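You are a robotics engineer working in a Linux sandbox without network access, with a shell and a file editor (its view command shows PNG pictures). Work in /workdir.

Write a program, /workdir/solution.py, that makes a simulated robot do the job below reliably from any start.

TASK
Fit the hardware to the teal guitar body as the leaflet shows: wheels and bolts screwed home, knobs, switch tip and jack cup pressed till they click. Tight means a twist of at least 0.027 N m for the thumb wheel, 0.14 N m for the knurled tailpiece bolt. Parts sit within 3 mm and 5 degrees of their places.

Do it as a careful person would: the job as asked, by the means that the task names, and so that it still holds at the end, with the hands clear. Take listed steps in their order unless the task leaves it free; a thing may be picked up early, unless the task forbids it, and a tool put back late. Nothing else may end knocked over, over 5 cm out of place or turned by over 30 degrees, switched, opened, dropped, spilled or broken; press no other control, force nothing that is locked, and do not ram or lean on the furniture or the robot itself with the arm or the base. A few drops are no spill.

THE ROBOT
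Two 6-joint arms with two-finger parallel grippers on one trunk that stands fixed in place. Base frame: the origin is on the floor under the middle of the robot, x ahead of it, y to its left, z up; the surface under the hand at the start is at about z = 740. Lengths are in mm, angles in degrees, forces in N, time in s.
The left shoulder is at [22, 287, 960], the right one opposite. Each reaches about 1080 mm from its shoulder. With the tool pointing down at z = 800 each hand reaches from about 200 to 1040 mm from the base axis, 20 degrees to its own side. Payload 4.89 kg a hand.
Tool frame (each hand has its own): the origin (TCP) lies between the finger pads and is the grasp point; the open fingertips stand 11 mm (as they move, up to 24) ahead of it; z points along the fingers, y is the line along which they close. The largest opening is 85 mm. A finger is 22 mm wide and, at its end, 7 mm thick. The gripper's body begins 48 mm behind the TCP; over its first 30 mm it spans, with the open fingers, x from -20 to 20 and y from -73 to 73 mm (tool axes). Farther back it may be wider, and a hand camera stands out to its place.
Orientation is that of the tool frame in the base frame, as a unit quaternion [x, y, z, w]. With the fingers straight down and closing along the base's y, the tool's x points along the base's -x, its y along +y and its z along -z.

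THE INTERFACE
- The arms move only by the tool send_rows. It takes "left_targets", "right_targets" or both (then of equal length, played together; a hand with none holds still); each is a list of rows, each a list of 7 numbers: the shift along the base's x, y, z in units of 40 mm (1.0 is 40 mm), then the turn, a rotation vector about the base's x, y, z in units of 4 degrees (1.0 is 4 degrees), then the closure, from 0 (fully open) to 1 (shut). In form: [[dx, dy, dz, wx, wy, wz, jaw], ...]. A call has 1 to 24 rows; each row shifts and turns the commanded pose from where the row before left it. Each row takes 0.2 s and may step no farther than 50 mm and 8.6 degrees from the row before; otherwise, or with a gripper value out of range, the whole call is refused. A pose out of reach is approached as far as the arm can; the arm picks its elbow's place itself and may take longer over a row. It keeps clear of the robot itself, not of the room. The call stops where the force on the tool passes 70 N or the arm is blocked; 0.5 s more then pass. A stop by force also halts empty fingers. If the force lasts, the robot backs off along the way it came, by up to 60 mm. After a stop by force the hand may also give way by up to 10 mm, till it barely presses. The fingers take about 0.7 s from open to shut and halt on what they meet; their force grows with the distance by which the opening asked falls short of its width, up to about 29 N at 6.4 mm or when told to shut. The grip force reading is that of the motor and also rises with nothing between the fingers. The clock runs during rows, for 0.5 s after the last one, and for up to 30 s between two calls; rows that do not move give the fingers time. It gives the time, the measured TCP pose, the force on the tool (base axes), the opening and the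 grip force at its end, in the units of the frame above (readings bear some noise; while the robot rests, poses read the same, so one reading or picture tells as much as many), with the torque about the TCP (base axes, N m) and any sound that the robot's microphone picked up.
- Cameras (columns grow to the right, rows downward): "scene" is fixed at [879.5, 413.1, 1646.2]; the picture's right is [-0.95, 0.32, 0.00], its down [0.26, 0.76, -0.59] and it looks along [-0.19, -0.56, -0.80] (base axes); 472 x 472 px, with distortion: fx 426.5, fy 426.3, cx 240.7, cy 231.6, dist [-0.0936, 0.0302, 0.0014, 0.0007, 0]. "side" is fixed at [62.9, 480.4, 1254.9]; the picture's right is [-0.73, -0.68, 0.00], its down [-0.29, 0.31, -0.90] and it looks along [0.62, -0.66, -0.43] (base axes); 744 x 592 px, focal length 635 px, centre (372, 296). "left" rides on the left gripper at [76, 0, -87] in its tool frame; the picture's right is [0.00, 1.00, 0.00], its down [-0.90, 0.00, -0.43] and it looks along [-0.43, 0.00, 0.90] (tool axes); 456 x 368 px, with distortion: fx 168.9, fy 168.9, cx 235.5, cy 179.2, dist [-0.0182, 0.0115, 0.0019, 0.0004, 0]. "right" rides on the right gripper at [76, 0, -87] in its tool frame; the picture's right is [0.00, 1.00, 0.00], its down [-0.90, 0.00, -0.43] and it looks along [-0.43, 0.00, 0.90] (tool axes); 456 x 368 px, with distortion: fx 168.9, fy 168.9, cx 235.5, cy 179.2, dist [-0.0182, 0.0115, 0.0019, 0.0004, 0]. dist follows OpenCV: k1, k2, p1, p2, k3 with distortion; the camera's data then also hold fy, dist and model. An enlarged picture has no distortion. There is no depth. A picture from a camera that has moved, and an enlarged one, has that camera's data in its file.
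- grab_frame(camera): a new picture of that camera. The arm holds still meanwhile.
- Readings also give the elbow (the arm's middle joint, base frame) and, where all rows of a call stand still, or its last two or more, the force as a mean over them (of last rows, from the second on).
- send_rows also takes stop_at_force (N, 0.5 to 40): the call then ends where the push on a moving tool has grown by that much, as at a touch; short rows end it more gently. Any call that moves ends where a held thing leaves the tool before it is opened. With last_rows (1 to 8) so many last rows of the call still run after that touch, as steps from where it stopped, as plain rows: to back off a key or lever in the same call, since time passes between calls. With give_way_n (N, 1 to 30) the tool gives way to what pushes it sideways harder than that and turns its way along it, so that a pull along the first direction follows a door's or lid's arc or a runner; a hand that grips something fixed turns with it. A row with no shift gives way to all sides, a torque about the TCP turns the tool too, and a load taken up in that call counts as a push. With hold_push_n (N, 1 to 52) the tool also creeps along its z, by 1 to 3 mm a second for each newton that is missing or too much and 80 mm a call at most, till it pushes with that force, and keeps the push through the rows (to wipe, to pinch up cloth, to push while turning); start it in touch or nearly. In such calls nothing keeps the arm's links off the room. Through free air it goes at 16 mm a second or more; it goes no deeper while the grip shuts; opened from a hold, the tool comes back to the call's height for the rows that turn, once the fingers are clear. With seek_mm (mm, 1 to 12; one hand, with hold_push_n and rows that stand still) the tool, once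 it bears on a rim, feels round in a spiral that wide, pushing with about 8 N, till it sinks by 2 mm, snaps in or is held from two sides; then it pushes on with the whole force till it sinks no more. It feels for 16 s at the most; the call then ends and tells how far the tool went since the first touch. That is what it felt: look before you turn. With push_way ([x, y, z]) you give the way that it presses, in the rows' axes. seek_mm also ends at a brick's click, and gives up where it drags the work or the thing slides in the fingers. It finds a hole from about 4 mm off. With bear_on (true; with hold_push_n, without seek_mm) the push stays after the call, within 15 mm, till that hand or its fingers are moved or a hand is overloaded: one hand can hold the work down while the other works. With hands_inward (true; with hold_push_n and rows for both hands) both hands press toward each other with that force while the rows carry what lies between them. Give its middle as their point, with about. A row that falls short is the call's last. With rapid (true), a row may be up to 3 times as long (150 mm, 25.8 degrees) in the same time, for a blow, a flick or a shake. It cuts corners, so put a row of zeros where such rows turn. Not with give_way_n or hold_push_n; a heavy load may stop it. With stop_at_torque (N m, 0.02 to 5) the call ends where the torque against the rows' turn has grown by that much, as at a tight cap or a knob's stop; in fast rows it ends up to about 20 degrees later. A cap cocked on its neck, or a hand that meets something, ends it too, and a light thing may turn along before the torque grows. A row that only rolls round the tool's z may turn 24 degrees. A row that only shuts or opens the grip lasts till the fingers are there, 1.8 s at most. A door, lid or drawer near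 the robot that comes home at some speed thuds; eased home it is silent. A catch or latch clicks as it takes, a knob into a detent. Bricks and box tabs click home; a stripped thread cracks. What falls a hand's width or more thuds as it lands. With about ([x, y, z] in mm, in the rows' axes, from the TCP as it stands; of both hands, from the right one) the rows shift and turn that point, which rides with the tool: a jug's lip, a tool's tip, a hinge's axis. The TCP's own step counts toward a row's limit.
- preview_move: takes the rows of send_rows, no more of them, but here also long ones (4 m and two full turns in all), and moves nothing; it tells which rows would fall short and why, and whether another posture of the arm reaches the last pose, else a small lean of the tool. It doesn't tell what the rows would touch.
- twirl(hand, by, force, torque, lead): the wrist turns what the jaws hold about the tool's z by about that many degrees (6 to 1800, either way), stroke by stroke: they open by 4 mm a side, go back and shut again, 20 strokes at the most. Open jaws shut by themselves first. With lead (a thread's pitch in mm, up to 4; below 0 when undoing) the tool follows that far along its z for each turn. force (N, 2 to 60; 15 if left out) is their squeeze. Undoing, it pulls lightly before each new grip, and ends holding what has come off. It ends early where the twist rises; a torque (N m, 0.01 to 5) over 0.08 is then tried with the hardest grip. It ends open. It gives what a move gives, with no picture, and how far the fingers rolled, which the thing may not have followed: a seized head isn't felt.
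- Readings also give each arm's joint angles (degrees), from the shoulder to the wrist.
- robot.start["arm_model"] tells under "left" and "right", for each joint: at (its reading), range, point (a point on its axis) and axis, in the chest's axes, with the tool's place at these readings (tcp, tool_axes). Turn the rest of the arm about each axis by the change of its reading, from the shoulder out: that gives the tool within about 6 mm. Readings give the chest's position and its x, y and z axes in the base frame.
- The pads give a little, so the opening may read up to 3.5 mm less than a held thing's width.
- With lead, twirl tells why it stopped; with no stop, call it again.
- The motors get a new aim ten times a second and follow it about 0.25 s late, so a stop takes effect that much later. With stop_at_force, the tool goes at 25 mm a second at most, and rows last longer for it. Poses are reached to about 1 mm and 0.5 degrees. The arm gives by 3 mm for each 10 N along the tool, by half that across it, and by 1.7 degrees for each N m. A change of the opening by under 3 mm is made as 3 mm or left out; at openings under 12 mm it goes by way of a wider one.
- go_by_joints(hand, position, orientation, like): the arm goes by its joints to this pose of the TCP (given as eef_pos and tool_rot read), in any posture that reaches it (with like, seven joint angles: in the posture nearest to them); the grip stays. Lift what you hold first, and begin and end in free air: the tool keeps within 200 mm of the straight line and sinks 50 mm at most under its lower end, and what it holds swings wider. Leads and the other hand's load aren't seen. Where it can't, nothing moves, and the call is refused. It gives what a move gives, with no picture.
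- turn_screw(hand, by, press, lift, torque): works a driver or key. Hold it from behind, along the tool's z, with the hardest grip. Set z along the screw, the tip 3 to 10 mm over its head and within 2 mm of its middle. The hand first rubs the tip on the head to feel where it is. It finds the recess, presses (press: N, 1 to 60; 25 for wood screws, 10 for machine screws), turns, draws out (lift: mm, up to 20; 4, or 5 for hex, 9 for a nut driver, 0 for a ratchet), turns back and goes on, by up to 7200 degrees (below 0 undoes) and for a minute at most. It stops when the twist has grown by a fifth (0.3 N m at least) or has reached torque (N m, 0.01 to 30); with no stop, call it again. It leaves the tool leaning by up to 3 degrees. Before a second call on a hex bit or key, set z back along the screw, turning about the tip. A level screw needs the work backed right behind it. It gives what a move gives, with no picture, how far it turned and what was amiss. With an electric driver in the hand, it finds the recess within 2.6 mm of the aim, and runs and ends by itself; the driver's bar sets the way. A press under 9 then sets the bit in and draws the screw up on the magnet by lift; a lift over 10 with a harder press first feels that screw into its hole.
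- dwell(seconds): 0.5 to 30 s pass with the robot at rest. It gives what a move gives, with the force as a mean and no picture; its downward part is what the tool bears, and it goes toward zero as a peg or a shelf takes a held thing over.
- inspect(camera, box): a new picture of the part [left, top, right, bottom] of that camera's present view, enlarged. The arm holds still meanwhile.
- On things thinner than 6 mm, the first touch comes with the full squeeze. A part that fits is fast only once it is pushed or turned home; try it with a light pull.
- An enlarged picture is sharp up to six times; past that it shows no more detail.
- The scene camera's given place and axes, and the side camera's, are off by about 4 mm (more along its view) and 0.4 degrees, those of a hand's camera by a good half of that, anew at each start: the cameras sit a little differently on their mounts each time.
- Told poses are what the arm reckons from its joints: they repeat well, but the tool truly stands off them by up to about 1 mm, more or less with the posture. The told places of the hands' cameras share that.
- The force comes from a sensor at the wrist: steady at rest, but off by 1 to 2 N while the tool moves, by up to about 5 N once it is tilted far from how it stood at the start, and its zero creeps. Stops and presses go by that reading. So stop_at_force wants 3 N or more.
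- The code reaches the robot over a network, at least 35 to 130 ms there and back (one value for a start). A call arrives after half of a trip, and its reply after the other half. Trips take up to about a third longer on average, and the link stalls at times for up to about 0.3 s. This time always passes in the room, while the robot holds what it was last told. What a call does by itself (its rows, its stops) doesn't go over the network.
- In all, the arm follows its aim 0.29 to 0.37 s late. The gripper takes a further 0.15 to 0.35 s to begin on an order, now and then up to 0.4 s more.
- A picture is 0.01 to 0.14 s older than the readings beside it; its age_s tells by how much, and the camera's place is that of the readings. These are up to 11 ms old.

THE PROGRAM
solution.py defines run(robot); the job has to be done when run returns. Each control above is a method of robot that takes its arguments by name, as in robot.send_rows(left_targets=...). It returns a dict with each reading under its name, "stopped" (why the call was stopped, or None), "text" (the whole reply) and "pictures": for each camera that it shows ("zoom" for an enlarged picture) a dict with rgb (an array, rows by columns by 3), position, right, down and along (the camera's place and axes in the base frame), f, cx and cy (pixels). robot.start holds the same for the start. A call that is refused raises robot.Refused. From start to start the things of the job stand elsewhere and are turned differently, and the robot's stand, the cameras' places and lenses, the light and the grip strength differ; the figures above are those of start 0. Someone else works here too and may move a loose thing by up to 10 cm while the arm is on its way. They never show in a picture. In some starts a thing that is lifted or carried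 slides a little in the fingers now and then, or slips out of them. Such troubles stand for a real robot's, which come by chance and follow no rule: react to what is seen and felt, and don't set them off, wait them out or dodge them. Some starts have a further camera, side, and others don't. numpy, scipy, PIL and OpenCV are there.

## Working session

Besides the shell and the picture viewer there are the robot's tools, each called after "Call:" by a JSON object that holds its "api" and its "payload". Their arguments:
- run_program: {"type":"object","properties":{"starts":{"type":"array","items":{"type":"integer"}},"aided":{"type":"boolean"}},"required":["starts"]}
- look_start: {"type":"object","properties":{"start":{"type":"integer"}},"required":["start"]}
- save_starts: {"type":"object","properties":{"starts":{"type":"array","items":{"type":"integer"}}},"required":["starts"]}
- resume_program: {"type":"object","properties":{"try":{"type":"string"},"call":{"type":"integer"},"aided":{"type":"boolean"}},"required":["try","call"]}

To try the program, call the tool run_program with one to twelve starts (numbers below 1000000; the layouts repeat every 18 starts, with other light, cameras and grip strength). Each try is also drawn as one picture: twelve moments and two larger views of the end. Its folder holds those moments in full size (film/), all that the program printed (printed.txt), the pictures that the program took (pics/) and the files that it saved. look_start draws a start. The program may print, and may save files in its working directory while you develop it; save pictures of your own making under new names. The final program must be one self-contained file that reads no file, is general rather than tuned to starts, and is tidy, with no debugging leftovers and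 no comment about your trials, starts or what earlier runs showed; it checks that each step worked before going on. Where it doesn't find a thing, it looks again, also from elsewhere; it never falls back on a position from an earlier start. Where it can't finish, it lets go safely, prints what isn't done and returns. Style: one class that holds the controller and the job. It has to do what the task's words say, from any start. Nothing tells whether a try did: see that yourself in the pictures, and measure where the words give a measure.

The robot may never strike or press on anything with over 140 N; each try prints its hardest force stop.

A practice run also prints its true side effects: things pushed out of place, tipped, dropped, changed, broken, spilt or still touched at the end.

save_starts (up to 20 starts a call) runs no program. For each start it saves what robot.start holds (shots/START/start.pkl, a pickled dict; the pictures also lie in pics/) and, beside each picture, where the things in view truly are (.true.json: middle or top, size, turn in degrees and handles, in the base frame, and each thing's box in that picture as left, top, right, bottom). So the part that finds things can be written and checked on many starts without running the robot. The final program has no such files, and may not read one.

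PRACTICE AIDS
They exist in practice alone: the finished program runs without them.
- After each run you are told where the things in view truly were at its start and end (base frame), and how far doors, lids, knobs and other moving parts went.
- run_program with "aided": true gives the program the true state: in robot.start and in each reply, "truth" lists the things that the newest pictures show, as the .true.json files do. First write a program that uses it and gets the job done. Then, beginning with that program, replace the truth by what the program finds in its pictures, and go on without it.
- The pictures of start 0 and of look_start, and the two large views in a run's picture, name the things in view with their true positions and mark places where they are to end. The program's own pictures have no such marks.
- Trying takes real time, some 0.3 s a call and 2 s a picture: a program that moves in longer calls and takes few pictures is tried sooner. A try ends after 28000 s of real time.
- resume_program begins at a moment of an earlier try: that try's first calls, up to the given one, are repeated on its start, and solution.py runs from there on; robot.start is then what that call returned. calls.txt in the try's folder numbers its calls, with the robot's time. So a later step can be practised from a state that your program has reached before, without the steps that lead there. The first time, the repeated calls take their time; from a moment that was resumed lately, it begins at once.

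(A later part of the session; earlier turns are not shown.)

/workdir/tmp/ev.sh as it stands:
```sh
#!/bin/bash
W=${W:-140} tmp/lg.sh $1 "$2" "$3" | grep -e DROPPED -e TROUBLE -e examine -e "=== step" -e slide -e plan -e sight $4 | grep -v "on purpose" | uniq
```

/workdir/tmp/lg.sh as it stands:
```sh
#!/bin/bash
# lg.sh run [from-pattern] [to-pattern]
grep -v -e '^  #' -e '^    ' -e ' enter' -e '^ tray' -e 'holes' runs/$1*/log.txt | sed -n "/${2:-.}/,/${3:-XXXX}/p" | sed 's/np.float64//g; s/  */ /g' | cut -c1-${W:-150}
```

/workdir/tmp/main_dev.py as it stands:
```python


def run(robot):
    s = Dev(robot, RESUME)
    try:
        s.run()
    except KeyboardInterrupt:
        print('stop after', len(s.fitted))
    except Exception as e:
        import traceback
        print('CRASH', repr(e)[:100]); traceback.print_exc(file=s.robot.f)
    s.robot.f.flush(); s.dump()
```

Call:
{"api": "run_program", "payload": {"starts": [236,238,240,242,244,245,251,235,243,234,237,247]}}

```text
start 236: the program ran to its end; ended at 1353 s after 785 calls; force stops 0; side effects: none; picture: runs/033_start236/film.png
truly, at the start (base frame, mm): cream pickup middle [970.0, -473.0, 754.0], turned 99.0 degrees; cream pickup middle [864.0, -493.0, 754.0], turned -79.0 degrees; six-saddle bridge middle [760.0, -510.0, 746.0], turned 178.0 degrees; tailpiece middle [655.0, -495.0, 746.0], turned 64.0 degrees; cream switch ring middle [732.0, 145.0, 765.0], turned -90.0 degrees; thumb wheel middle [780.0, 170.0, 766.0], turned -90.0 degrees; knurled tailpiece bolt middle [895.0, 170.0, 758.0], turned -90.0 degrees; orange ribbed knob middle [647.0, 216.0, 748.0], turned 86.0 degrees; black ribbed knob middle [583.0, 115.0, 748.0], turned 81.0 degrees; thumb wheel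 middle [780.0, 120.0, 766.0], turned -90.0 degrees; knurled tailpiece bolt middle [895.0, 120.0, 758.0], turned -90.0 degrees; orange ribbed knob middle [855.0, 228.0, 748.0], turned -128.0 degrees; black ribbed knob middle [566.0, -36.0, 748.0], turned 79.0 degrees; cream switch tip middle [731.0, 109.0, 761.0], turned -98.0 degrees; jack cup middle [835.0, 120.0, 759.0], turned -90.0 degrees; black lead middle [669.0, 316.0, 743.0]
truly, at the end (base frame, mm): cream pickup middle [760.0, -258.0, 783.0], turned 90.0 degrees; cream pickup middle [759.0, -162.0, 783.0], turned -90.0 degrees; six-saddle bridge middle [760.0, -120.0, 799.0], turned 91.0 degrees; tailpiece middle [759.0, -74.0, 791.0], turned 90.0 degrees; cream switch ring middle [843.0, -320.0, 786.0], turned -45.0 degrees; thumb wheel middle [797.0, -120.0, 790.0], turned -120.0 degrees; knurled tailpiece bolt middle [800.0, -74.0, 791.0], turned -106.0 degrees; orange ribbed knob middle [662.0, -140.0, 796.0], turned 85.0 degrees; black ribbed knob middle [647.0, -17.0, 796.0], turned 79.0 degrees; thumb wheel middle [723.0, -120.0, 790.0], turned -90.0 degrees; knurled tailpiece bolt middle [718.0, -74.0, 791.0], turned -108.0 degrees; orange ribbed knob middle [634.0, -95.0, 796.0], turned -130.0 degrees; black ribbed knob middle [674.0, -62.0, 796.0], turned 76.0 degrees; cream switch tip middle [843.0, -320.0, 805.0], turned -151.0 degrees; jack cup middle [714.0, 8.0, 781.0], turned -90.0 degrees; black plug middle [650.0, 409.0, 746.0], turned 129.0 degrees
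T pickup the arm was stopped (stopped in

start 238: the program ran to its end; ended at 1195 s after 706 calls; force stops 0; side effects: none; picture: runs/033_start238/film.png
truly, at the start (base frame, mm): cream pickup middle [929.0, -605.0, 754.0], turned 153.0 degrees; cream pickup middle [800.0, -593.0, 754.0], turned -7.0 degrees; six-saddle bridge middle [565.0, -589.0, 746.0], turned -120.0 degrees; tailpiece middle [680.0, -618.0, 746.0], turned -96.0 degrees; cream switch ring middle [682.0, 45.0, 765.0], turned -90.0 degrees; thumb wheel middle [730.0, 70.0, 766.0], turned -90.0 degrees; knurled tailpiece bolt middle [845.0, 70.0, 758.0], turned -90.0 degrees; orange ribbed knob middle [580.0, 122.0, 748.0], turned 134.0 degrees; black ribbed knob middle [571.0, 57.0, 748.0], turned -80.0 degrees; thumb wheel middle [730.0, 20.0, 766.0], turned -90.0 degrees; knurled tailpiece bolt middle [845.0, 20.0, 758.0], turned -90.0 degrees; orange ribbed knob middle [800.0, 136.0, 748.0], turned -98.0 degrees; black ribbed knob middle [748.0, 140.0, 748.0], turned 171.0 degrees; cream switch tip middle [670.0, 22.0, 761.0], turned -136.0 degrees; jack cup middle [785.0, 20.0, 759.0], turned -90.0 degrees; black lead middle [619.0, 216.0, 743.0]
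truly, at the end (base frame, mm): cream pickup middle [709.0, -358.0, 783.0], turned 90.0 degrees; cream pickup middle [710.0, -262.0, 783.0], turned -90.0 degrees; six-saddle bridge middle [709.0, -220.0, 799.0], turned -90.0 degrees; tailpiece middle [709.0, -174.0, 791.0], turned -90.0 degrees; cream switch ring middle [793.0, -420.0, 786.0], turned -120.0 degrees; thumb wheel middle [746.0, -220.0, 790.0], turned -90.0 degrees; knurled tailpiece bolt middle [750.0, -174.0, 791.0], turned -103.0 degrees; orange ribbed knob middle [611.0, -240.0, 796.0], turned 135.0 degrees; black ribbed knob middle [624.0, -162.0, 796.0], turned -77.0 degrees; thumb wheel middle [672.0, -220.0, 790.0], turned -90.0 degrees; knurled tailpiece bolt middle [668.0, -174.0, 791.0], turned -112.0 degrees; orange ribbed knob middle [584.0, -195.0, 796.0], turned -100.0 degrees; black ribbed knob middle [597.0, -117.0, 796.0], turned 167.0 degrees; cream switch tip middle [793.0, -420.0, 805.0], turned 156.0 degrees; jack cup middle [664.0, -92.0, 781.0], turned -90.0 degrees; black plug middle [600.0, 309.0, 746.0], turned 129.0 degrees

start 240: the program ran to its end; ended at 1224 s after 699 calls; force stops 0; side effects: none; picture: runs/033_start240/film.png
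truly, at the start (base frame, mm): cream pickup middle [903.0, -602.0, 754.0], turned -16.0 degrees; cream pickup middle [811.0, -571.0, 754.0], turned -132.0 degrees; six-saddle bridge middle [562.0, -598.0, 746.0], turned -162.0 degrees; tailpiece middle [658.0, -571.0, 746.0], turned 129.0 degrees; cream switch ring middle [682.0, 45.0, 765.0], turned -90.0 degrees; thumb wheel middle [730.0, 70.0, 766.0], turned -90.0 degrees; knurled tailpiece bolt middle [845.0, 70.0, 758.0], turned -90.0 degrees; orange ribbed knob middle [546.0, 133.0, 748.0], turned 135.0 degrees; black ribbed knob middle [609.0, 66.0, 748.0], turned -140.0 degrees; thumb wheel middle [726.0, 33.0, 762.0], turned -96.0 degrees; knurled tailpiece bolt middle [845.0, 20.0, 758.0], turned -90.0 degrees; orange ribbed knob middle [613.0, 130.0, 748.0], turned 52.0 degrees; black ribbed knob middle [611.0, 10.0, 748.0], turned -40.0 degrees; cream switch tip middle [801.0, 89.0, 762.0], turned 85.0 degrees; jack cup middle [785.0, 20.0, 759.0], turned -90.0 degrees; teal guitar body middle [710.0, -273.0, 775.0], turned -90.0 degrees
truly, at the end (base frame, mm): cream pickup middle [710.0, -359.0, 783.0], turned -90.0 degrees; cream pickup middle [709.0, -262.0, 783.0], turned -90.0 degrees; six-saddle bridge middle [710.0, -220.0, 799.0], turned -90.0 degrees; tailpiece middle [709.0, -175.0, 791.0], turned 90.0 degrees; cream switch ring middle [793.0, -420.0, 786.0], turned -90.0 degrees; thumb wheel middle [746.0, -220.0, 790.0], turned -89.0 degrees; knurled tailpiece bolt middle [750.0, -174.0, 791.0], turned -106.0 degrees; orange ribbed knob middle [584.0, -196.0, 796.0], turned 136.0 degrees; black ribbed knob middle [597.0, -118.0, 796.0], turned -138.0 degrees; thumb wheel middle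 [672.0, -221.0, 790.0], turned -19.0 degrees; knurled tailpiece bolt middle [668.0, -175.0, 791.0], turned -107.0 degrees; orange ribbed knob middle [611.0, -241.0, 796.0], turned 51.0 degrees; black ribbed knob middle [624.0, -163.0, 796.0], turned -42.0 degrees; cream switch tip middle [793.0, -420.0, 805.0], turned -64.0 degrees; jack cup middle [664.0, -93.0, 781.0], turned -90.0 degrees; black plug middle [600.0, 309.0, 746.0], turned 129.0 degrees

start 242: the program ran to its end; ended at 1203 s after 724 calls; force stops 0; side effects: none; picture: runs/033_start242/film.png
truly, at the start (base frame, mm): cream pickup middle [782.0, -448.0, 754.0], turned -81.0 degrees; cream pickup middle [995.0, -433.0, 754.0], turned -114.0 degrees; six-saddle bridge middle [870.0, -505.0, 746.0], turned 102.0 degrees; tailpiece middle [638.0, -500.0, 746.0], turned -85.0 degrees; cream switch ring middle [732.0, 145.0, 765.0], turned -90.0 degrees; thumb wheel middle [780.0, 170.0, 766.0], turned -90.0 degrees; knurled tailpiece bolt middle [895.0, 170.0, 758.0], turned -90.0 degrees; orange ribbed knob middle [657.0, 150.0, 748.0], turned -109.0 degrees; black ribbed knob middle [816.0, 290.0, 748.0], turned -83.0 degrees; thumb wheel middle [780.0, 120.0, 766.0], turned -90.0 degrees; knurled tailpiece bolt middle [895.0, 120.0, 758.0], turned -90.0 degrees; orange ribbed knob middle [590.0, 113.0, 748.0], turned 109.0 degrees; black ribbed knob middle [907.0, 213.0, 748.0], turned 76.0 degrees; cream switch tip middle [761.0, 150.0, 761.0], turned -4.0 degrees; jack cup middle [835.0, 120.0, 759.0], turned -90.0 degrees; teal guitar body middle [760.0, -172.0, 775.0], turned -90.0 degrees
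truly, at the end (base frame, mm): cream pickup middle [760.0, -162.0, 783.0], turned -90.0 degrees; cream pickup middle [760.0, -257.0, 783.0], turned -90.0 degrees; six-saddle bridge middle [760.0, -119.0, 799.0], turned 90.0 degrees; tailpiece middle [760.0, -74.0, 791.0], turned -90.0 degrees; cream switch ring middle [843.0, -320.0, 786.0], turned -90.0 degrees; thumb wheel middle [797.0, -120.0, 790.0], turned -135.0 degrees; knurled tailpiece bolt middle [801.0, -74.0, 791.0], turned -108.0 degrees; orange ribbed knob middle [635.0, -95.0, 796.0], turned -101.0 degrees; black ribbed knob middle [648.0, -17.0, 796.0], turned -80.0 degrees; thumb wheel middle [723.0, -120.0, 790.0], turned -75.0 degrees; knurled tailpiece bolt middle [719.0, -74.0, 791.0], turned -109.0 degrees; orange ribbed knob middle [662.0, -140.0, 796.0], turned 105.0 degrees; black ribbed knob middle [675.0, -62.0, 796.0], turned 1.0 degrees; cream switch tip middle [843.0, -320.0, 805.0], turned -162.0 degrees; jack cup middle [715.0, 8.0, 781.0], turned -90.0 degrees; black plug middle [650.0, 409.0, 746.0], turned 129.0 degrees
T orange knob it is no longer there

start 244: the program ran to its end; ended at 1224 s after 739 calls; force stops 0; side effects: none; picture: runs/033_start244/film.png
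truly, at the start (base frame, mm): cream pickup middle [744.0, -493.0, 754.0], turned -126.0 degrees; cream pickup middle [850.0, -497.0, 754.0], turned 167.0 degrees; six-saddle bridge middle [590.0, -465.0, 746.0], turned 123.0 degrees; tailpiece middle [609.0, -539.0, 746.0], turned -79.0 degrees; cream switch ring middle [682.0, 145.0, 765.0], turned -90.0 degrees; thumb wheel middle [730.0, 170.0, 766.0], turned -90.0 degrees; knurled tailpiece bolt middle [845.0, 170.0, 758.0], turned -90.0 degrees; orange ribbed knob middle [610.0, 163.0, 748.0], turned -13.0 degrees; black ribbed knob middle [517.0, 28.0, 748.0], turned -92.0 degrees; thumb wheel middle [730.0, 120.0, 766.0], turned -90.0 degrees; knurled tailpiece bolt middle [845.0, 120.0, 758.0], turned -90.0 degrees; orange ribbed knob middle [595.0, 103.0, 748.0], turned -1.0 degrees; black ribbed knob middle [853.0, 233.0, 748.0], turned -18.0 degrees; cream switch tip middle [785.0, 170.0, 765.0], turned -90.0 degrees; jack cup middle [785.0, 120.0, 759.0], turned -90.0 degrees; black lead middle [619.0, 316.0, 743.0]
truly, at the end (base frame, mm): cream pickup middle [710.0, -162.0, 783.0], turned -90.0 degrees; cream pickup middle [710.0, -258.0, 783.0], turned 90.0 degrees; six-saddle bridge middle [710.0, -120.0, 799.0], turned 90.0 degrees; tailpiece middle [710.0, -74.0, 791.0], turned -90.0 degrees; cream switch ring middle [793.0, -320.0, 786.0], turned -90.0 degrees; thumb wheel middle [747.0, -120.0, 790.0], turned -90.0 degrees; knurled tailpiece bolt middle [751.0, -74.0, 791.0], turned -108.0 degrees; orange ribbed knob middle [585.0, -95.0, 796.0], turned -14.0 degrees; black ribbed knob middle [625.0, -62.0, 796.0], turned -93.0 degrees; thumb wheel middle [673.0, -120.0, 790.0], turned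 -90.0 degrees; knurled tailpiece bolt middle [669.0, -74.0, 791.0], turned -107.0 degrees; orange ribbed knob middle [612.0, -140.0, 796.0], turned -2.0 degrees; black ribbed knob middle [598.0, -17.0, 796.0], turned -16.0 degrees; cream switch tip middle [793.0, -320.0, 805.0], turned -91.0 degrees; jack cup middle [665.0, 8.0, 781.0], turned -90.0 degrees; black plug middle [600.0, 409.0, 746.0], turned 129.0 degrees
T pickup the arm was stopped (stopped in

start 245: the program ran to its end; ended at 1999 s after 1083 calls; force stops 0; side effects: none; picture: runs/033_start245/film.png
truly, at the start (base frame, mm): cream pickup middle [1018.0, -387.0, 754.0], turned 54.0 degrees; cream pickup middle [857.0, -501.0, 754.0], turned -61.0 degrees; six-saddle bridge middle [641.0, -476.0, 746.0], turned -122.0 degrees; tailpiece middle [768.0, -498.0, 746.0], turned -174.0 degrees; cream switch ring middle [732.0, 145.0, 765.0], turned -90.0 degrees; thumb wheel middle [780.0, 170.0, 766.0], turned -90.0 degrees; knurled tailpiece bolt middle [895.0, 170.0, 758.0], turned -90.0 degrees; orange ribbed knob middle [622.0, 266.0, 748.0], turned 154.0 degrees; black ribbed knob middle [564.0, -35.0, 748.0], turned -144.0 degrees; thumb wheel middle [792.0, 126.0, 763.0], turned -85.0 degrees; knurled tailpiece bolt middle [895.0, 120.0, 758.0], turned -90.0 degrees; orange ribbed knob middle [756.0, 83.0, 748.0], turned 162.0 degrees; black ribbed knob middle [634.0, 174.0, 748.0], turned -53.0 degrees; cream switch tip middle [853.0, 169.0, 761.0], turned -62.0 degrees; jack cup middle [835.0, 120.0, 759.0], turned -90.0 degrees; black lead middle [669.0, 316.0, 743.0]
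truly, at the end (base frame, mm): cream pickup middle [760.0, -162.0, 783.0], turned 90.0 degrees; cream pickup middle [760.0, -258.0, 783.0], turned -90.0 degrees; six-saddle bridge middle [759.0, -120.0, 799.0], turned -90.0 degrees; tailpiece middle [759.0, -73.0, 791.0], turned -90.0 degrees; cream switch ring middle [843.0, -320.0, 786.0], turned -90.0 degrees; thumb wheel middle [723.0, -120.0, 790.0], turned -90.0 degrees; knurled tailpiece bolt middle [800.0, -74.0, 791.0], turned -108.0 degrees; orange ribbed knob middle [634.0, -95.0, 796.0], turned 156.0 degrees; black ribbed knob middle [674.0, -62.0, 796.0], turned -142.0 degrees; thumb wheel middle [797.0, -120.0, 790.0], turned -175.0 degrees; knurled tailpiece bolt middle [718.0, -74.0, 791.0], turned -107.0 degrees; orange ribbed knob middle [662.0, -140.0, 796.0], turned -105.0 degrees; black ribbed knob middle [647.0, -17.0, 796.0], turned -51.0 degrees; cream switch tip middle [843.0, -320.0, 805.0], turned 162.0 degrees; jack cup middle [714.0, 8.0, 781.0], turned -89.0 degrees; black plug middle [650.0, 409.0, 746.0], turned 129.0 degrees
T thumb wheel the fingers did not close on it
T thumb wheel it is nowhere to be seen
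T thumb wheel it lies too awkwardly
T thumb wheel it slipped out of the fingers

start 251: the program ran to its end; ended at 1266 s after 722 calls; force stops 0; side effects: none; picture: runs/033_start251/film.png
truly, at the start (base frame, mm): cream pickup middle [878.0, -349.0, 754.0], turned -86.0 degrees; cream pickup middle [692.0, -488.0, 754.0], turned 52.0 degrees; six-saddle bridge middle [861.0, -504.0, 746.0], turned 115.0 degrees; tailpiece middle [548.0, -524.0, 746.0], turned -138.0 degrees; cream switch ring middle [582.0, 145.0, 765.0], turned -90.0 degrees; thumb wheel middle [630.0, 170.0, 766.0], turned -90.0 degrees; knurled tailpiece bolt middle [745.0, 170.0, 758.0], turned -90.0 degrees; orange ribbed knob middle [513.0, 151.0, 748.0], turned -3.0 degrees; black ribbed knob middle [470.0, 270.0, 748.0], turned 9.0 degrees; thumb wheel middle [643.0, 132.0, 758.0], turned -92.0 degrees; knurled tailpiece bolt middle [745.0, 120.0, 758.0], turned -90.0 degrees; orange ribbed knob middle [521.0, 225.0, 748.0], turned -160.0 degrees; black ribbed knob middle [615.0, 223.0, 748.0], turned 47.0 degrees; cream switch tip middle [611.0, 140.0, 761.0], turned -154.0 degrees; jack cup middle [685.0, 120.0, 759.0], turned -90.0 degrees; teal guitar body middle [610.0, -172.0, 775.0], turned -90.0 degrees
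truly, at the end (base frame, mm): cream pickup middle [609.0, -162.0, 783.0], turned -90.0 degrees; cream pickup middle [609.0, -258.0, 783.0], turned 90.0 degrees; six-saddle bridge middle [609.0, -119.0, 799.0], turned 90.0 degrees; tailpiece middle [609.0, -73.0, 791.0], turned -90.0 degrees; cream switch ring middle [693.0, -319.0, 786.0], turned -90.0 degrees; thumb wheel middle [646.0, -120.0, 790.0], turned -90.0 degrees; knurled tailpiece bolt middle [650.0, -74.0, 791.0], turned -108.0 degrees; orange ribbed knob middle [511.0, -140.0, 796.0], turned -4.0 degrees; black ribbed knob middle [497.0, -17.0, 796.0], turned 12.0 degrees; thumb wheel middle [572.0, -120.0, 790.0], turned -123.0 degrees; knurled tailpiece bolt middle [568.0, -74.0, 791.0], turned -109.0 degrees; orange ribbed knob middle [484.0, -95.0, 796.0], turned -163.0 degrees; black ribbed knob middle [524.0, -62.0, 796.0], turned -14.0 degrees; cream switch tip middle [693.0, -319.0, 805.0], turned 158.0 degrees; jack cup middle [564.0, 8.0, 781.0], turned -90.0 degrees; black plug middle [500.0, 409.0, 746.0], turned 129.0 degrees

start 235: the program ran to its end; ended at 1232 s after 699 calls; force stops 0; side effects: none; picture: runs/033_start235/film.png
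truly, at the start (base frame, mm): cream pickup middle [873.0, -621.0, 754.0], turned 106.0 degrees; cream pickup middle [734.0, -644.0, 754.0], turned 8.0 degrees; six-saddle bridge middle [652.0, -620.0, 746.0], turned 119.0 degrees; tailpiece middle [554.0, -608.0, 746.0], turned -44.0 degrees; cream switch ring middle [682.0, -5.0, 765.0], turned -90.0 degrees; thumb wheel middle [730.0, 20.0, 766.0], turned -90.0 degrees; knurled tailpiece bolt middle [845.0, 20.0, 758.0], turned -90.0 degrees; orange ribbed knob middle [609.0, -46.0, 748.0], turned -67.0 degrees; black ribbed knob middle [925.0, 44.0, 748.0], turned -29.0 degrees; thumb wheel middle [730.0, -30.0, 766.0], turned -90.0 degrees; knurled tailpiece bolt middle [845.0, -30.0, 758.0], turned -90.0 degrees; orange ribbed knob middle [592.0, 79.0, 748.0], turned -108.0 degrees; black ribbed knob middle [534.0, -53.0, 748.0], turned 16.0 degrees; cream switch tip middle [784.0, -9.0, 761.0], turned -136.0 degrees; jack cup middle [785.0, -30.0, 759.0], turned -90.0 degrees; black lead middle [619.0, 166.0, 743.0]
truly, at the end (base frame, mm): cream pickup middle [710.0, -408.0, 783.0], turned 90.0 degrees; cream pickup middle [710.0, -312.0, 783.0], turned 90.0 degrees; six-saddle bridge middle [710.0, -270.0, 799.0], turned 90.0 degrees; tailpiece middle [709.0, -224.0, 791.0], turned -90.0 degrees; cream switch ring middle [792.0, -470.0, 786.0], turned -90.0 degrees; thumb wheel middle [747.0, -270.0, 790.0], turned -90.0 degrees; knurled tailpiece bolt middle [750.0, -224.0, 791.0], turned -107.0 degrees; orange ribbed knob middle [612.0, -290.0, 796.0], turned -69.0 degrees; black ribbed knob middle [597.0, -167.0, 796.0], turned -29.0 degrees; thumb wheel middle [673.0, -270.0, 790.0], turned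 -90.0 degrees; knurled tailpiece bolt middle [668.0, -224.0, 791.0], turned -107.0 degrees; orange ribbed knob middle [585.0, -245.0, 796.0], turned -106.0 degrees; black ribbed knob middle [624.0, -212.0, 796.0], turned 15.0 degrees; cream switch tip middle [793.0, -470.0, 805.0], turned -157.0 degrees; jack cup middle [664.0, -142.0, 781.0], turned -90.0 degrees; black plug middle [600.0, 259.0, 746.0], turned 129.0 degrees
T switch tip it lies too awkwardly

start 243: the program ran to its end; ended at 1231 s after 719 calls; force stops 0; side effects: none; picture: runs/033_start243/film.png
truly, at the start (base frame, mm): cream pickup middle [857.0, -498.0, 754.0], turned -90.0 degrees; cream pickup middle [853.0, -579.0, 754.0], turned 17.0 degrees; six-saddle bridge middle [607.0, -525.0, 746.0], turned -156.0 degrees; tailpiece middle [704.0, -538.0, 746.0], turned -102.0 degrees; cream switch ring middle [732.0, 95.0, 765.0], turned -90.0 degrees; thumb wheel middle [780.0, 120.0, 766.0], turned -90.0 degrees; knurled tailpiece bolt middle [895.0, 120.0, 758.0], turned -90.0 degrees; orange ribbed knob middle [656.0, 111.0, 748.0], turned -147.0 degrees; black ribbed knob middle [588.0, 236.0, 748.0], turned -121.0 degrees; thumb wheel middle [780.0, 70.0, 766.0], turned -90.0 degrees; knurled tailpiece bolt middle [895.0, 70.0, 758.0], turned -90.0 degrees; orange ribbed knob middle [608.0, 111.0, 748.0], turned -20.0 degrees; black ribbed knob middle [564.0, -35.0, 748.0], turned 134.0 degrees; cream switch tip middle [756.0, 137.0, 761.0], turned 0.0 degrees; jack cup middle [835.0, 70.0, 759.0], turned -90.0 degrees; black lead middle [669.0, 266.0, 743.0]
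truly, at the end (base frame, mm): cream pickup middle [759.0, -210.0, 783.0], turned -90.0 degrees; cream pickup middle [760.0, -306.0, 783.0], turned 90.0 degrees; six-saddle bridge middle [759.0, -169.0, 799.0], turned -89.0 degrees; tailpiece middle [759.0, -122.0, 791.0], turned -90.0 degrees; cream switch ring middle [843.0, -367.0, 786.0], turned -90.0 degrees; thumb wheel middle [796.0, -168.0, 790.0], turned -90.0 degrees; knurled tailpiece bolt middle [800.0, -122.0, 791.0], turned -122.0 degrees; orange ribbed knob middle [662.0, -189.0, 796.0], turned -147.0 degrees; black ribbed knob middle [647.0, -66.0, 796.0], turned -122.0 degrees; thumb wheel middle [722.0, -168.0, 790.0], turned -90.0 degrees; knurled tailpiece bolt middle [718.0, -122.0, 791.0], turned -109.0 degrees; orange ribbed knob middle [634.0, -144.0, 796.0], turned -17.0 degrees; black ribbed knob middle [674.0, -111.0, 796.0], turned 135.0 degrees; cream switch tip middle [843.0, -368.0, 805.0], turned 155.0 degrees; jack cup middle [714.0, -40.0, 781.0], turned -91.0 degrees; black plug middle [650.0, 359.0, 746.0], turned 129.0 degrees

start 234: the program ran to its end; ended at 1230 s after 746 calls; force stops 0; side effects: none; picture: runs/033_start234/film.png
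truly, at the start (base frame, mm): cream pickup middle [913.0, -494.0, 754.0], turned -41.0 degrees; cream pickup middle [796.0, -477.0, 754.0], turned 98.0 degrees; six-saddle bridge middle [513.0, -372.0, 746.0], turned 170.0 degrees; tailpiece middle [630.0, -509.0, 746.0], turned 146.0 degrees; cream switch ring middle [682.0, 145.0, 765.0], turned -90.0 degrees; thumb wheel middle [730.0, 170.0, 766.0], turned -90.0 degrees; knurled tailpiece bolt middle [845.0, 170.0, 758.0], turned -90.0 degrees; orange ribbed knob middle [575.0, 172.0, 748.0], turned -162.0 degrees; black ribbed knob middle [577.0, 100.0, 748.0], turned -2.0 degrees; thumb wheel middle [743.0, 133.0, 758.0], turned -95.0 degrees; knurled tailpiece bolt middle [845.0, 120.0, 758.0], turned -90.0 degrees; orange ribbed knob middle [918.0, 149.0, 748.0], turned 89.0 degrees; black ribbed knob middle [697.0, 211.0, 748.0], turned 80.0 degrees; cream switch tip middle [672.0, 116.0, 761.0], turned 73.0 degrees; jack cup middle [785.0, 120.0, 759.0], turned -90.0 degrees; teal guitar body middle [710.0, -172.0, 775.0], turned -90.0 degrees
truly, at the end (base frame, mm): cream pickup middle [710.0, -258.0, 783.0], turned -90.0 degrees; cream pickup middle [709.0, -162.0, 783.0], turned 90.0 degrees; six-saddle bridge middle [710.0, -120.0, 799.0], turned 90.0 degrees; tailpiece middle [709.0, -75.0, 791.0], turned 90.0 degrees; cream switch ring middle [793.0, -320.0, 786.0], turned -120.0 degrees; thumb wheel middle [747.0, -120.0, 790.0], turned -92.0 degrees; knurled tailpiece bolt middle [751.0, -74.0, 791.0], turned -107.0 degrees; orange ribbed knob middle [612.0, -140.0, 796.0], turned -164.0 degrees; black ribbed knob middle [625.0, -62.0, 796.0], turned -3.0 degrees; thumb wheel middle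 [673.0, -120.0, 790.0], turned -126.0 degrees; knurled tailpiece bolt middle [669.0, -74.0, 791.0], turned -109.0 degrees; orange ribbed knob middle [585.0, -95.0, 796.0], turned 89.0 degrees; black ribbed knob middle [598.0, -17.0, 796.0], turned 167.0 degrees; cream switch tip middle [793.0, -320.0, 805.0], turned 161.0 degrees; jack cup middle [665.0, 8.0, 781.0], turned -89.0 degrees; black plug middle [600.0, 409.0, 746.0], turned 129.0 degrees

start 237: the program ran to its end; ended at 1530 s after 852 calls; force stops 0; side effects: none; picture: runs/033_start237/film.png
truly, at the start (base frame, mm): cream pickup middle [948.0, -609.0, 754.0], turned -87.0 degrees; cream pickup middle [840.0, -592.0, 754.0], turned 150.0 degrees; six-saddle bridge middle [730.0, -600.0, 746.0], turned -150.0 degrees; tailpiece middle [639.0, -585.0, 746.0], turned 4.0 degrees; cream switch ring middle [732.0, 45.0, 765.0], turned -90.0 degrees; thumb wheel middle [780.0, 70.0, 766.0], turned -90.0 degrees; knurled tailpiece bolt middle [895.0, 70.0, 758.0], turned -90.0 degrees; orange ribbed knob middle [620.0, 18.0, 748.0], turned -88.0 degrees; black ribbed knob middle [992.0, 94.0, 748.0], turned 118.0 degrees; thumb wheel middle [780.0, 20.0, 766.0], turned -90.0 degrees; knurled tailpiece bolt middle [895.0, 20.0, 758.0], turned -90.0 degrees; orange ribbed knob middle [630.0, 90.0, 748.0], turned 75.0 degrees; black ribbed knob middle [678.0, 2.0, 748.0], turned -142.0 degrees; cream switch tip middle [763.0, 4.0, 761.0], turned 155.0 degrees; jack cup middle [835.0, 20.0, 759.0], turned -90.0 degrees; black lead middle [669.0, 216.0, 743.0]
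truly, at the end (base frame, mm): cream pickup middle [760.0, -358.0, 783.0], turned -90.0 degrees; cream pickup middle [760.0, -262.0, 783.0], turned 90.0 degrees; six-saddle bridge middle [760.0, -221.0, 799.0], turned -90.0 degrees; tailpiece middle [760.0, -175.0, 791.0], turned 90.0 degrees; cream switch ring middle [843.0, -421.0, 786.0], turned -89.0 degrees; thumb wheel middle [797.0, -220.0, 790.0], turned -90.0 degrees; knurled tailpiece bolt middle [801.0, -174.0, 791.0], turned -104.0 degrees; orange ribbed knob middle [662.0, -240.0, 796.0], turned -88.0 degrees; black ribbed knob middle [648.0, -117.0, 796.0], turned 117.0 degrees; thumb wheel middle [723.0, -220.0, 790.0], turned -105.0 degrees; knurled tailpiece bolt middle [719.0, -174.0, 791.0], turned -109.0 degrees; orange ribbed knob middle [635.0, -195.0, 796.0], turned 75.0 degrees; black ribbed knob middle [675.0, -162.0, 796.0], turned -139.0 degrees; cream switch tip middle [843.0, -420.0, 805.0], turned -66.0 degrees; jack cup middle [715.0, -92.0, 781.0], turned -89.0 degrees; black plug middle [650.0, 309.0, 746.0], turned 129.0 degrees
T pickup the arm was stopped (stopped in 
T switch tip it is not on its site
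T switch tip it lies too awkwardly
T switch tip it lies too awkwardly

start 247: the program ran to its end; ended at 1358 s after 772 calls; force stops 0; side effects: none; picture: runs/033_start247/film.png
truly, at the start (base frame, mm): cream pickup middle [628.0, -492.0, 754.0], turned 27.0 degrees; cream pickup middle [956.0, -460.0, 754.0], turned -168.0 degrees; six-saddle bridge middle [530.0, -463.0, 746.0], turned 92.0 degrees; tailpiece middle [504.0, -521.0, 746.0], turned 108.0 degrees; cream switch ring middle [632.0, 145.0, 765.0], turned -90.0 degrees; thumb wheel middle [680.0, 170.0, 766.0], turned -90.0 degrees; knurled tailpiece bolt middle [795.0, 170.0, 758.0], turned -90.0 degrees; orange ribbed knob middle [517.0, 158.0, 748.0], turned -140.0 degrees; black ribbed knob middle [867.0, 181.0, 748.0], turned -76.0 degrees; thumb wheel middle [685.0, 131.0, 763.0], turned -93.0 degrees; knurled tailpiece bolt middle [795.0, 120.0, 758.0], turned -90.0 degrees; orange ribbed knob middle [746.0, 230.0, 748.0], turned 169.0 degrees; black ribbed knob middle [541.0, 226.0, 748.0], turned -41.0 degrees; cream switch tip middle [621.0, 183.0, 761.0], turned -53.0 degrees; jack cup middle [735.0, 120.0, 759.0], turned -90.0 degrees; black lead middle [569.0, 316.0, 743.0]
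truly, at the end (base frame, mm): cream pickup middle [660.0, -162.0, 783.0], turned 91.0 degrees; cream pickup middle [660.0, -258.0, 783.0], turned -90.0 degrees; six-saddle bridge middle [660.0, -121.0, 799.0], turned 90.0 degrees; tailpiece middle [660.0, -75.0, 791.0], turned 90.0 degrees; cream switch ring middle [743.0, -320.0, 786.0], turned -74.0 degrees; thumb wheel middle [623.0, -120.0, 790.0], turned -89.0 degrees; knurled tailpiece bolt middle [701.0, -74.0, 791.0], turned -155.0 degrees; orange ribbed knob middle [562.0, -140.0, 796.0], turned -137.0 degrees; black ribbed knob middle [548.0, -17.0, 796.0], turned -61.0 degrees; thumb wheel middle [697.0, -120.0, 790.0], turned -82.0 degrees; knurled tailpiece bolt middle [619.0, -74.0, 791.0], turned -108.0 degrees; orange ribbed knob middle [535.0, -95.0, 796.0], turned 167.0 degrees; black ribbed knob middle [575.0, -62.0, 796.0], turned -44.0 degrees; cream switch tip middle [743.0, -320.0, 805.0], turned -106.0 degrees; jack cup middle [615.0, 8.0, 781.0], turned -90.0 degrees; black plug middle [550.0, 409.0, 746.0], turned 129.0 degrees
T pickup the arm was stopped (stopped in 
T thumb wheel it is no longer there
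T switch tip the arm was stopped (stopped in
```

```bash
cd /workdir; grep -c "leant\|hardest press" runs/033*/log.txt; grep -h "heard" runs/033*/log.txt | grep -o "heard: [a-z ,]*" | sort | uniq -c; tmp/ev.sh 033_start245 | sed -n 1,75p | cut -c1-170
```

```text
runs/033_start234/log.txt:0
runs/033_start235/log.txt:0
runs/033_start236/log.txt:0
runs/033_start237/log.txt:0
runs/033_start238/log.txt:0
runs/033_start240/log.txt:0
runs/033_start242/log.txt:0
runs/033_start243/log.txt:0
runs/033_start244/log.txt:0
runs/033_start245/log.txt:0
runs/033_start247/log.txt:0
runs/033_start251/log.txt:0
     41 heard: snap
     31 heard: snap 
      1 heard: thud 
 === step pickup 0 call 52
 plan right [-35.35 -15. 0. ] [1014.44 -385.91 779.12] 49.0 True 0.0
[15] sight pickup [0.65 0.56 0.19] 0.0 0.95
 === step pickup 0 call 68
 plan right [ 24.15 14.08 -20.65] [ 856.05 -493.45 777.61] 59.25 False 0.0
[19] sight pickup [0.12 1.31 0.42] 0.0 0.94
 plan right [ 0.18 -0. -0. ] [770.14 -2.3 822.4 ] 49.0 True 0.0
[21] sight pickup [ 0.44 1.86 -0.1 ] 0.0 0.98
 === step thumb wheel 0 call 109
 plan left [18.81 25. 0. ] [795.28 126.43 786.61] 34.0 False 0.0
[27] sight thumb wheel [0.15 0.93 0.21] 26.87 0.74
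 TROUBLE the fingers did not close on it
 === step thumb wheel 1 call 120
[36] examine thumb wheel [660.9 515.41 739.85] 1.4 0.31 0.39 0.99
[38] examine thumb wheel [610.66 473.12 745.28] 163.12 0.14 0.0 0.76
[41] examine thumb wheel [973.29 439.06 750.48] 105.02 0.06 0.41 0.85
[43] examine thumb wheel [926.52 476.95 753.41] 76.71 0.18 0.45 0.82
[46] examine thumb wheel [905.11 13.85 745.5 ] 0.0 0.0 0.0 1.04
[49] examine thumb wheel [ 447.77 -151.6 753.14] 91.54 0.0 0.0 0.93
[52] examine thumb wheel [ 725.96 -281.46 799.27] 108.21 0.15 0.3 1.37
[54] examine thumb wheel [ 547.42 -454.01 754.2 ] 110.7 0.0 0.34 0.92
[56] examine thumb wheel [ 797.46 -265.25 806.11] 78.0 0.07 0.49 0.81
[59] examine thumb wheel [ 852.29 -256.72 797.13] 133.81 0.0 0.0 1.31
[61] examine thumb wheel [ 753.33 -308.08 778.06] 150.83 0.01 0.0 1.2
[63] examine thumb wheel [ 753.57 -355.38 779.1 ] 148.9 0.01 0.0 0.88
[66] examine thumb wheel [ 689.9 -310.19 789.79] 164.72 0.0 0.0 1.17
[68] examine thumb wheel [ 684.31 -339.05 798.17] 111.04 0.0 0.34 1.03
[70] examine thumb wheel [ 681.21 -298.04 792.86] 164.56 0.0 0.0 0.9
 plan left [0. 0. 0.] [780.38 170.32 788.4 ] 34.0 True 0.0
[71] sight thumb wheel [-0.46 0.32 0.21] 0.0 0.78
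 === step thumb wheel 0 call 333
[78] examine thumb wheel [ 751.19 -280.46 795.29] 108.23 0.0 0.35 1.4
[80] examine thumb wheel [ 590.39 -391.34 752.07] 99.74 0.19 0.49 1.02
[82] examine thumb wheel [ 551.36 -449.18 748.49] 108.05 0.0 0.34 0.94
[85] examine thumb wheel [ 851.23 -256.85 794.47] 120.47 0.0 0.0 1.34
[87] examine thumb wheel [ 753.84 -307.84 777.92] 150.5 0.01 0.0 1.19
[89] examine thumb wheel [ 754.3 -354.79 780.66] 139.09 0.01 0.0 0.89
[93] examine thumb wheel [545.26 226.28 750.67] 78.95 0.01 0.82 0.88
[97] examine thumb wheel [ 437.82 -143.85 744.14] 150.11 0.0 0.0 0.88
[100] examine thumb wheel [902.66 10.23 745.5 ] 0.0 0.0 0.0 1.03
[103] examine thumb wheel [660.99 515.29 739.6 ] 0.35 0.33 0.39 0.97
[105] examine thumb wheel [606.17 473.88 743.61] 152.43 0.08 0.0 0.76
[108] examine thumb wheel [770.53 468.85 754.46] 109.39 0.0 0.36 0.97
[110] examine thumb wheel [973.31 439.01 750.74] 104.37 0.05 0.62 0.87
[112] examine thumb wheel [926.97 476.18 751.57] 76.73 0.3 0.49 0.86
[115] examine thumb wheel [ 705.91 -299.56 791.95] 91.27 0.0 0.0 1.15
[117] examine thumb wheel [ 678.59 -342.09 794.24] 105.45 0.0 0.32 1.07
[119] examine thumb wheel [ 667.98 -295.52 797.98] 88.36 0.0 0.0 1.01
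 TROUBLE it is nowhere to be seen
 === step thumb wheel 1 call 457
[124] examine thumb wheel [ 743.64 -280.48 795.49] 108.07 0.0 0.34 1.5
[126] examine thumb wheel [ 796.91 -266.84 806.15] 75.54 0.06 0.47 1.15
[128] examine switch tip [ 544.72 -444.73 749.58] 70.64 0.0 0.0 0.98
[130] examine thumb wheel [ 547.43 -455.64 754.32] 110.59 0.0 0.35 0.94
[133] examine switch tip [ 854.83 -261.16 797.69] 16.56 0.0 0.0 1.47
[135] examine switch tip [ 737.41 -301.32 778.03] 0.0 0.05 0.0 1.31
[137] examine thumb wheel [ 854.79 -256.26 793.18] 165.13 0.0 0.0 1.28
[139] examine switch tip [ 755.64 -358.12 783.32] 33.46 0.01 0.0 1.23
[141] examine thumb wheel [ 754.16 -307.91 777.48] 148.7 0.01 0.0 1.23
[143] examine thumb wheel [ 752.35 -355.93 777.68] 133.41 0.01 0.0 0.89
[146] examine switch tip [852.93 168.97 761.92] 84.0 0.46 0.67 1.43
[148] examine thumb wheel [805.63 130.21 766.11] 89.93 0.53 0.66 1.36
 slide left [802.19 110.68 787.14] [ 5.21 29.54 0. ] [-10. -0. 0.] 0
 TROUBLE it lies too awkwardly
 === step thumb wheel 2 call 529
[153] examine thumb wheel [801.61 141.13 758.96] 0.0 0.61 0.7 1.86
 plan left [ 0. -5. 0.] [799.79 141.13 781.72] 34.0 True 0.0
[154] sight thumb wheel [ 0. 0.26 -0.01] 0.0 0.77
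 TROUBLE it slipped out of the fingers
 === step thumb wheel 3 call 558
 === step bridge 0 call 654
 plan right [-32.12 -30. 0. ] [ 635.7 -473.3 767.44] 27.0 False 0.0
[160] sight bridge [-0.45 0.53 -0.14] 0.0 0.86
 plan right [ 0.25 -0. -0. ] [ 740.24 -210.83 810.35] 27.0 True 0.0
[162] sight bridge [-0.38 0.17 -0.45] 0.0 0.9
```

```bash
cd /workdir; f=runs/033_start237/log.txt; awk '/=== step switch tip/{p=1} /=== step jack/{p=0} p' $f | grep -v "   off\|   slid\|^  #" | cut -c1-170 | head -70; echo; f=runs/033_start247/log.txt; awk '/=== step switch tip/{p=1} /=== step jack/{p=0} p' $f | grep -v "   off\|   slid\|^  #" | cut -c1-170 | head -40
```

```text
 === step switch tip 0 call 692
 plan right [82.  0.  0.] [762.98  -1.28 781.21] 26.0 False 84.0
[91] sight switch tip [-0.06  0.19  0.09] 84.0 0.65
[92] hold switch tip [-0.03  0.18 -0.55] [-0.   -1.37  0.  ] 0.79
 plan right [119.89  55.    -0.  ] [762.46 -88.5  809.04] 26.0 False 0.0
[93] sight switch tip [ 0.48 -0.64  0.16] 84.0 0.75
[94] hold switch tip [-1.27  0.13 -0.17] [-0.26  1.46 -0.  ] 0.64
 plan right [0. 0. 0.] [ 770.64 -102.73  815.89] 26.0 True 0.0
[95] sight switch tip [ 0.57  0.02 -0.29] 0.0 0.88
[96] hold switch tip [ 2.74  0.41 -0.13] [ 0.43 -0.74 -0.  ] 0.71
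[97] site [ 0.26 -0.34 -0.14] -0.0 0.7
 foot switch tip 18.34
 pushed 18.24 False
[98] on site switch tip [-2.28 -4.16  9.87] -0.0 0.24
 TROUBLE it is not on its site
 === step switch tip 1 call 735
[99] body [ 0.2  -0.46  0.23] 0.07 0.62 0.79
[100] on site switch tip [-4.26 -4.41 11.96] 0.0 0.25
[101] survey [ 842.92 -421.33  740.  ]
[103] examine switch tip [ 822.53 -429.18  791.1 ] 100.83 0.5 0.64 1.67
 enter switch tip [ 822.53 -429.18  791.1 ] 100.83 2.18
 slide right [ 812.42 -411.66  812.7 ] [ 25.  -43.3   0. ] [30. -0. -0.] 0
 TROUBLE it lies too awkwardly
 === step switch tip 2 call 753
[104] body [ 0.02 -0.12  0.4 ] 0.04 0.62 0.78
[105] on site switch tip [-4.14 -4.14 12.02] 0.0 0.23
[106] survey [ 836.6  -434.94  740.  ]
[108] examine switch tip [ 823.82 -431.78  790.5 ] 100.91 0.58 0.67 1.64
 enter switch tip [ 823.82 -431.78  790.5 ] 100.91 2.22
 slide right [ 833.5  -410.75  814.42] [-15.   -25.98   0.  ] [-30.  20.   0.] 0
 TROUBLE it lies too awkwardly
 === step switch tip 3 call 772
[109] body [-0.11 -0.11  0.34] 0.05 0.63 0.79
[110] on site switch tip [-3.39 -3.91 10.91] 0.0 0.23
[111] survey [ 821.16 -447.42  740.  ]
[113] examine switch tip [ 822.32 -443.6   790.62] 84.0 0.49 0.73 1.81
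 enter switch tip [ 822.32 -443.6   790.62] 84.0 2.3
 plan right [-2.3 -5.   0. ] [ 815.62 -443.33  810.89] 26.0 False 84.0
[114] sight switch tip [-0.15  0.18  0.26] 84.0 0.8
[115] hold switch tip [ 0.16  0.54 -1.28] [ 0.   -0.28 -0.02] 0.64
 plan right [120.05  55.    -0.  ] [ 732.53 -296.21  809.04] 26.0 False 0.0
[116] sight switch tip [0.24 0.87 0.26] 84.0 0.74
[117] hold switch tip [-0.41  0.39 -0.23] [ 0.17  0.16 -0.  ] 0.57
 plan right [0. 0. 0.] [ 740.75 -310.41  815.89] 26.0 True 0.0
[118] sight switch tip [ 0.38 -0.56 -0.24] 0.0 0.91
[119] hold switch tip [ 0.1   0.31 -0.18] [ 0.26 -0.07  0.  ] 0.68
[120] site [-0.31  0.33 -0.14] 0.0 0.66
 foot switch tip 18.28
 pushed 9.78 True
[121] on site switch tip [-0.31  0.51 10.06] 0.0 0.62
[122] on site switch tip [-0.35  0.57 10.03] 0.0 0.61

 === step switch tip 0 call 674
 plan right [28.86 -0.   -0.  ] [616.87 180.03 781.21] 26.0 False 84.0
[93] sight switch tip [ 0.07 -0.94  0.01] 84.0 0.68
 plan right [19.55 -0.   -0.  ] [616.02 181.15 781.22] 26.0 False 84.0
[94] sight switch tip [-0.16 -0.1   0.03] 84.0 0.69
[95] hold switch tip [ 0.46  0.56 -1.3 ] [ 0.01 -0.97 -0.03] 0.61
 plan right [120.22  55.     0.  ] [661.08  12.13 809.04] 26.0 False 0.0
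[96] sight switch tip [-0.54  0.91  0.05] 84.0 0.74
 TROUBLE the arm was stopped (stopped in row 24 (right hand): the held thing left the tool; the commanded pose is now the measured one)
 === step switch tip 1 call 696
[97] body [-0.1  -1.07  0.03] 0.21 0.63 0.8
[98] on site switch tip [-3.71 -3.39 10.01] 0.0 0.27
[99] on site switch tip [-1.4  -1.16 10.36] 0.0 0.31
[100] survey [653.6  -2.6 740. ]
[102] examine switch tip [647.62 -17.97 790.31] 84.0 0.5 0.67 1.75
 enter switch tip [647.62 -17.97 790.31] 84.0 2.25
 plan left [57.67 55.   -0.  ] [656.4   -4.1  808.55] 26.0 False 0.0
[103] sight switch tip [-0.16 -0.43  0.08] 84.0 0.68
[104] hold switch tip [ 0.16  0.56 -0.25] [ 0.07  0.36 -0.  ] 0.52
 plan right [0. 0. 0.] [669.24  -3.12 815.89] 26.0 True 0.0
[105] sight switch tip [-1.91  0.81 -0.32] 0.0 0.85
[106] hold switch tip [ 0.14  0.26 -0.1 ] [ 0.13 -0.13  0.  ] 0.71
[107] site [-0.34  0.76 -0.06] 0.0 0.76
 foot switch tip 19.48
 foot again switch tip 17.68
 pushed 9.59 True
[108] on site switch tip [-0.35  1.1  10.49] 0.0 0.58
[109] on site switch tip [-0.28  1.04 10.28] 0.0 0.57
```

```bash
cd /workdir && ls && ls runs | tail -30 && wc -l src/*.py && cat final.sh && cat build.sh
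```

```text
__pycache__
build.sh
final.sh
pics
runs
shots
solution.py
src
start0
tmp
026_start104
027_start107
028_start93
029_start107
030_start93
031_start107
032_start216
032_start217
032_start219
032_start221
032_start223
032_start225
032_start228
032_start229
032_start230
032_start231
032_start232
032_start233
033_start234
033_start235
033_start236
033_start237
033_start238
033_start240
033_start242
033_start243
033_start244
033_start245
033_start247
033_start251
  123 src/10_geometry.py
  104 src/20_shapes.py
  137 src/25_models.py
   39 src/28_maps.py
  178 src/30_vision.py
  205 src/35_finding.py
   58 src/38_grasps.py
  252 src/40_motion.py
  236 src/45_survey.py
  290 src/50_handling.py
  211 src/60_job.py
 1833 total
#!/bin/bash
# writes the final program to $1 (default solution.py)
out=${1:-solution.py}
(cat src/*.py | grep -v '^ *self\.debug('; printf '\n\ndef run(robot):\n    Fitter(robot).run()\n') > $out && python -m py_compile $out && wc -l $out
#!/bin/bash
# usage: [DROP="{'all': .5}"] [SEED=0] build.sh [snapshot]
(cat src/*.py tmp/dev.py; echo "DROP = ${DROP:-dict()}; SEED = ${SEED:-0}; STOP = ${STOP:-99}; TUMBLE = ${TUMBLE:-0}; SKIP = ${SKIP:-()}; MAXCALLS = ${MAXCALLS:-1400}; MAXTIME = ${MAXTIME:-99999}; MAXTROUBLE = ${MAXTROUBLE:-6}"; if [ -n "$1" ]; then echo "RESUME = '$1'"; else echo "RESUME = None"; fi; cat tmp/main_dev.py) > solution.py && python -c "import solution"
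```

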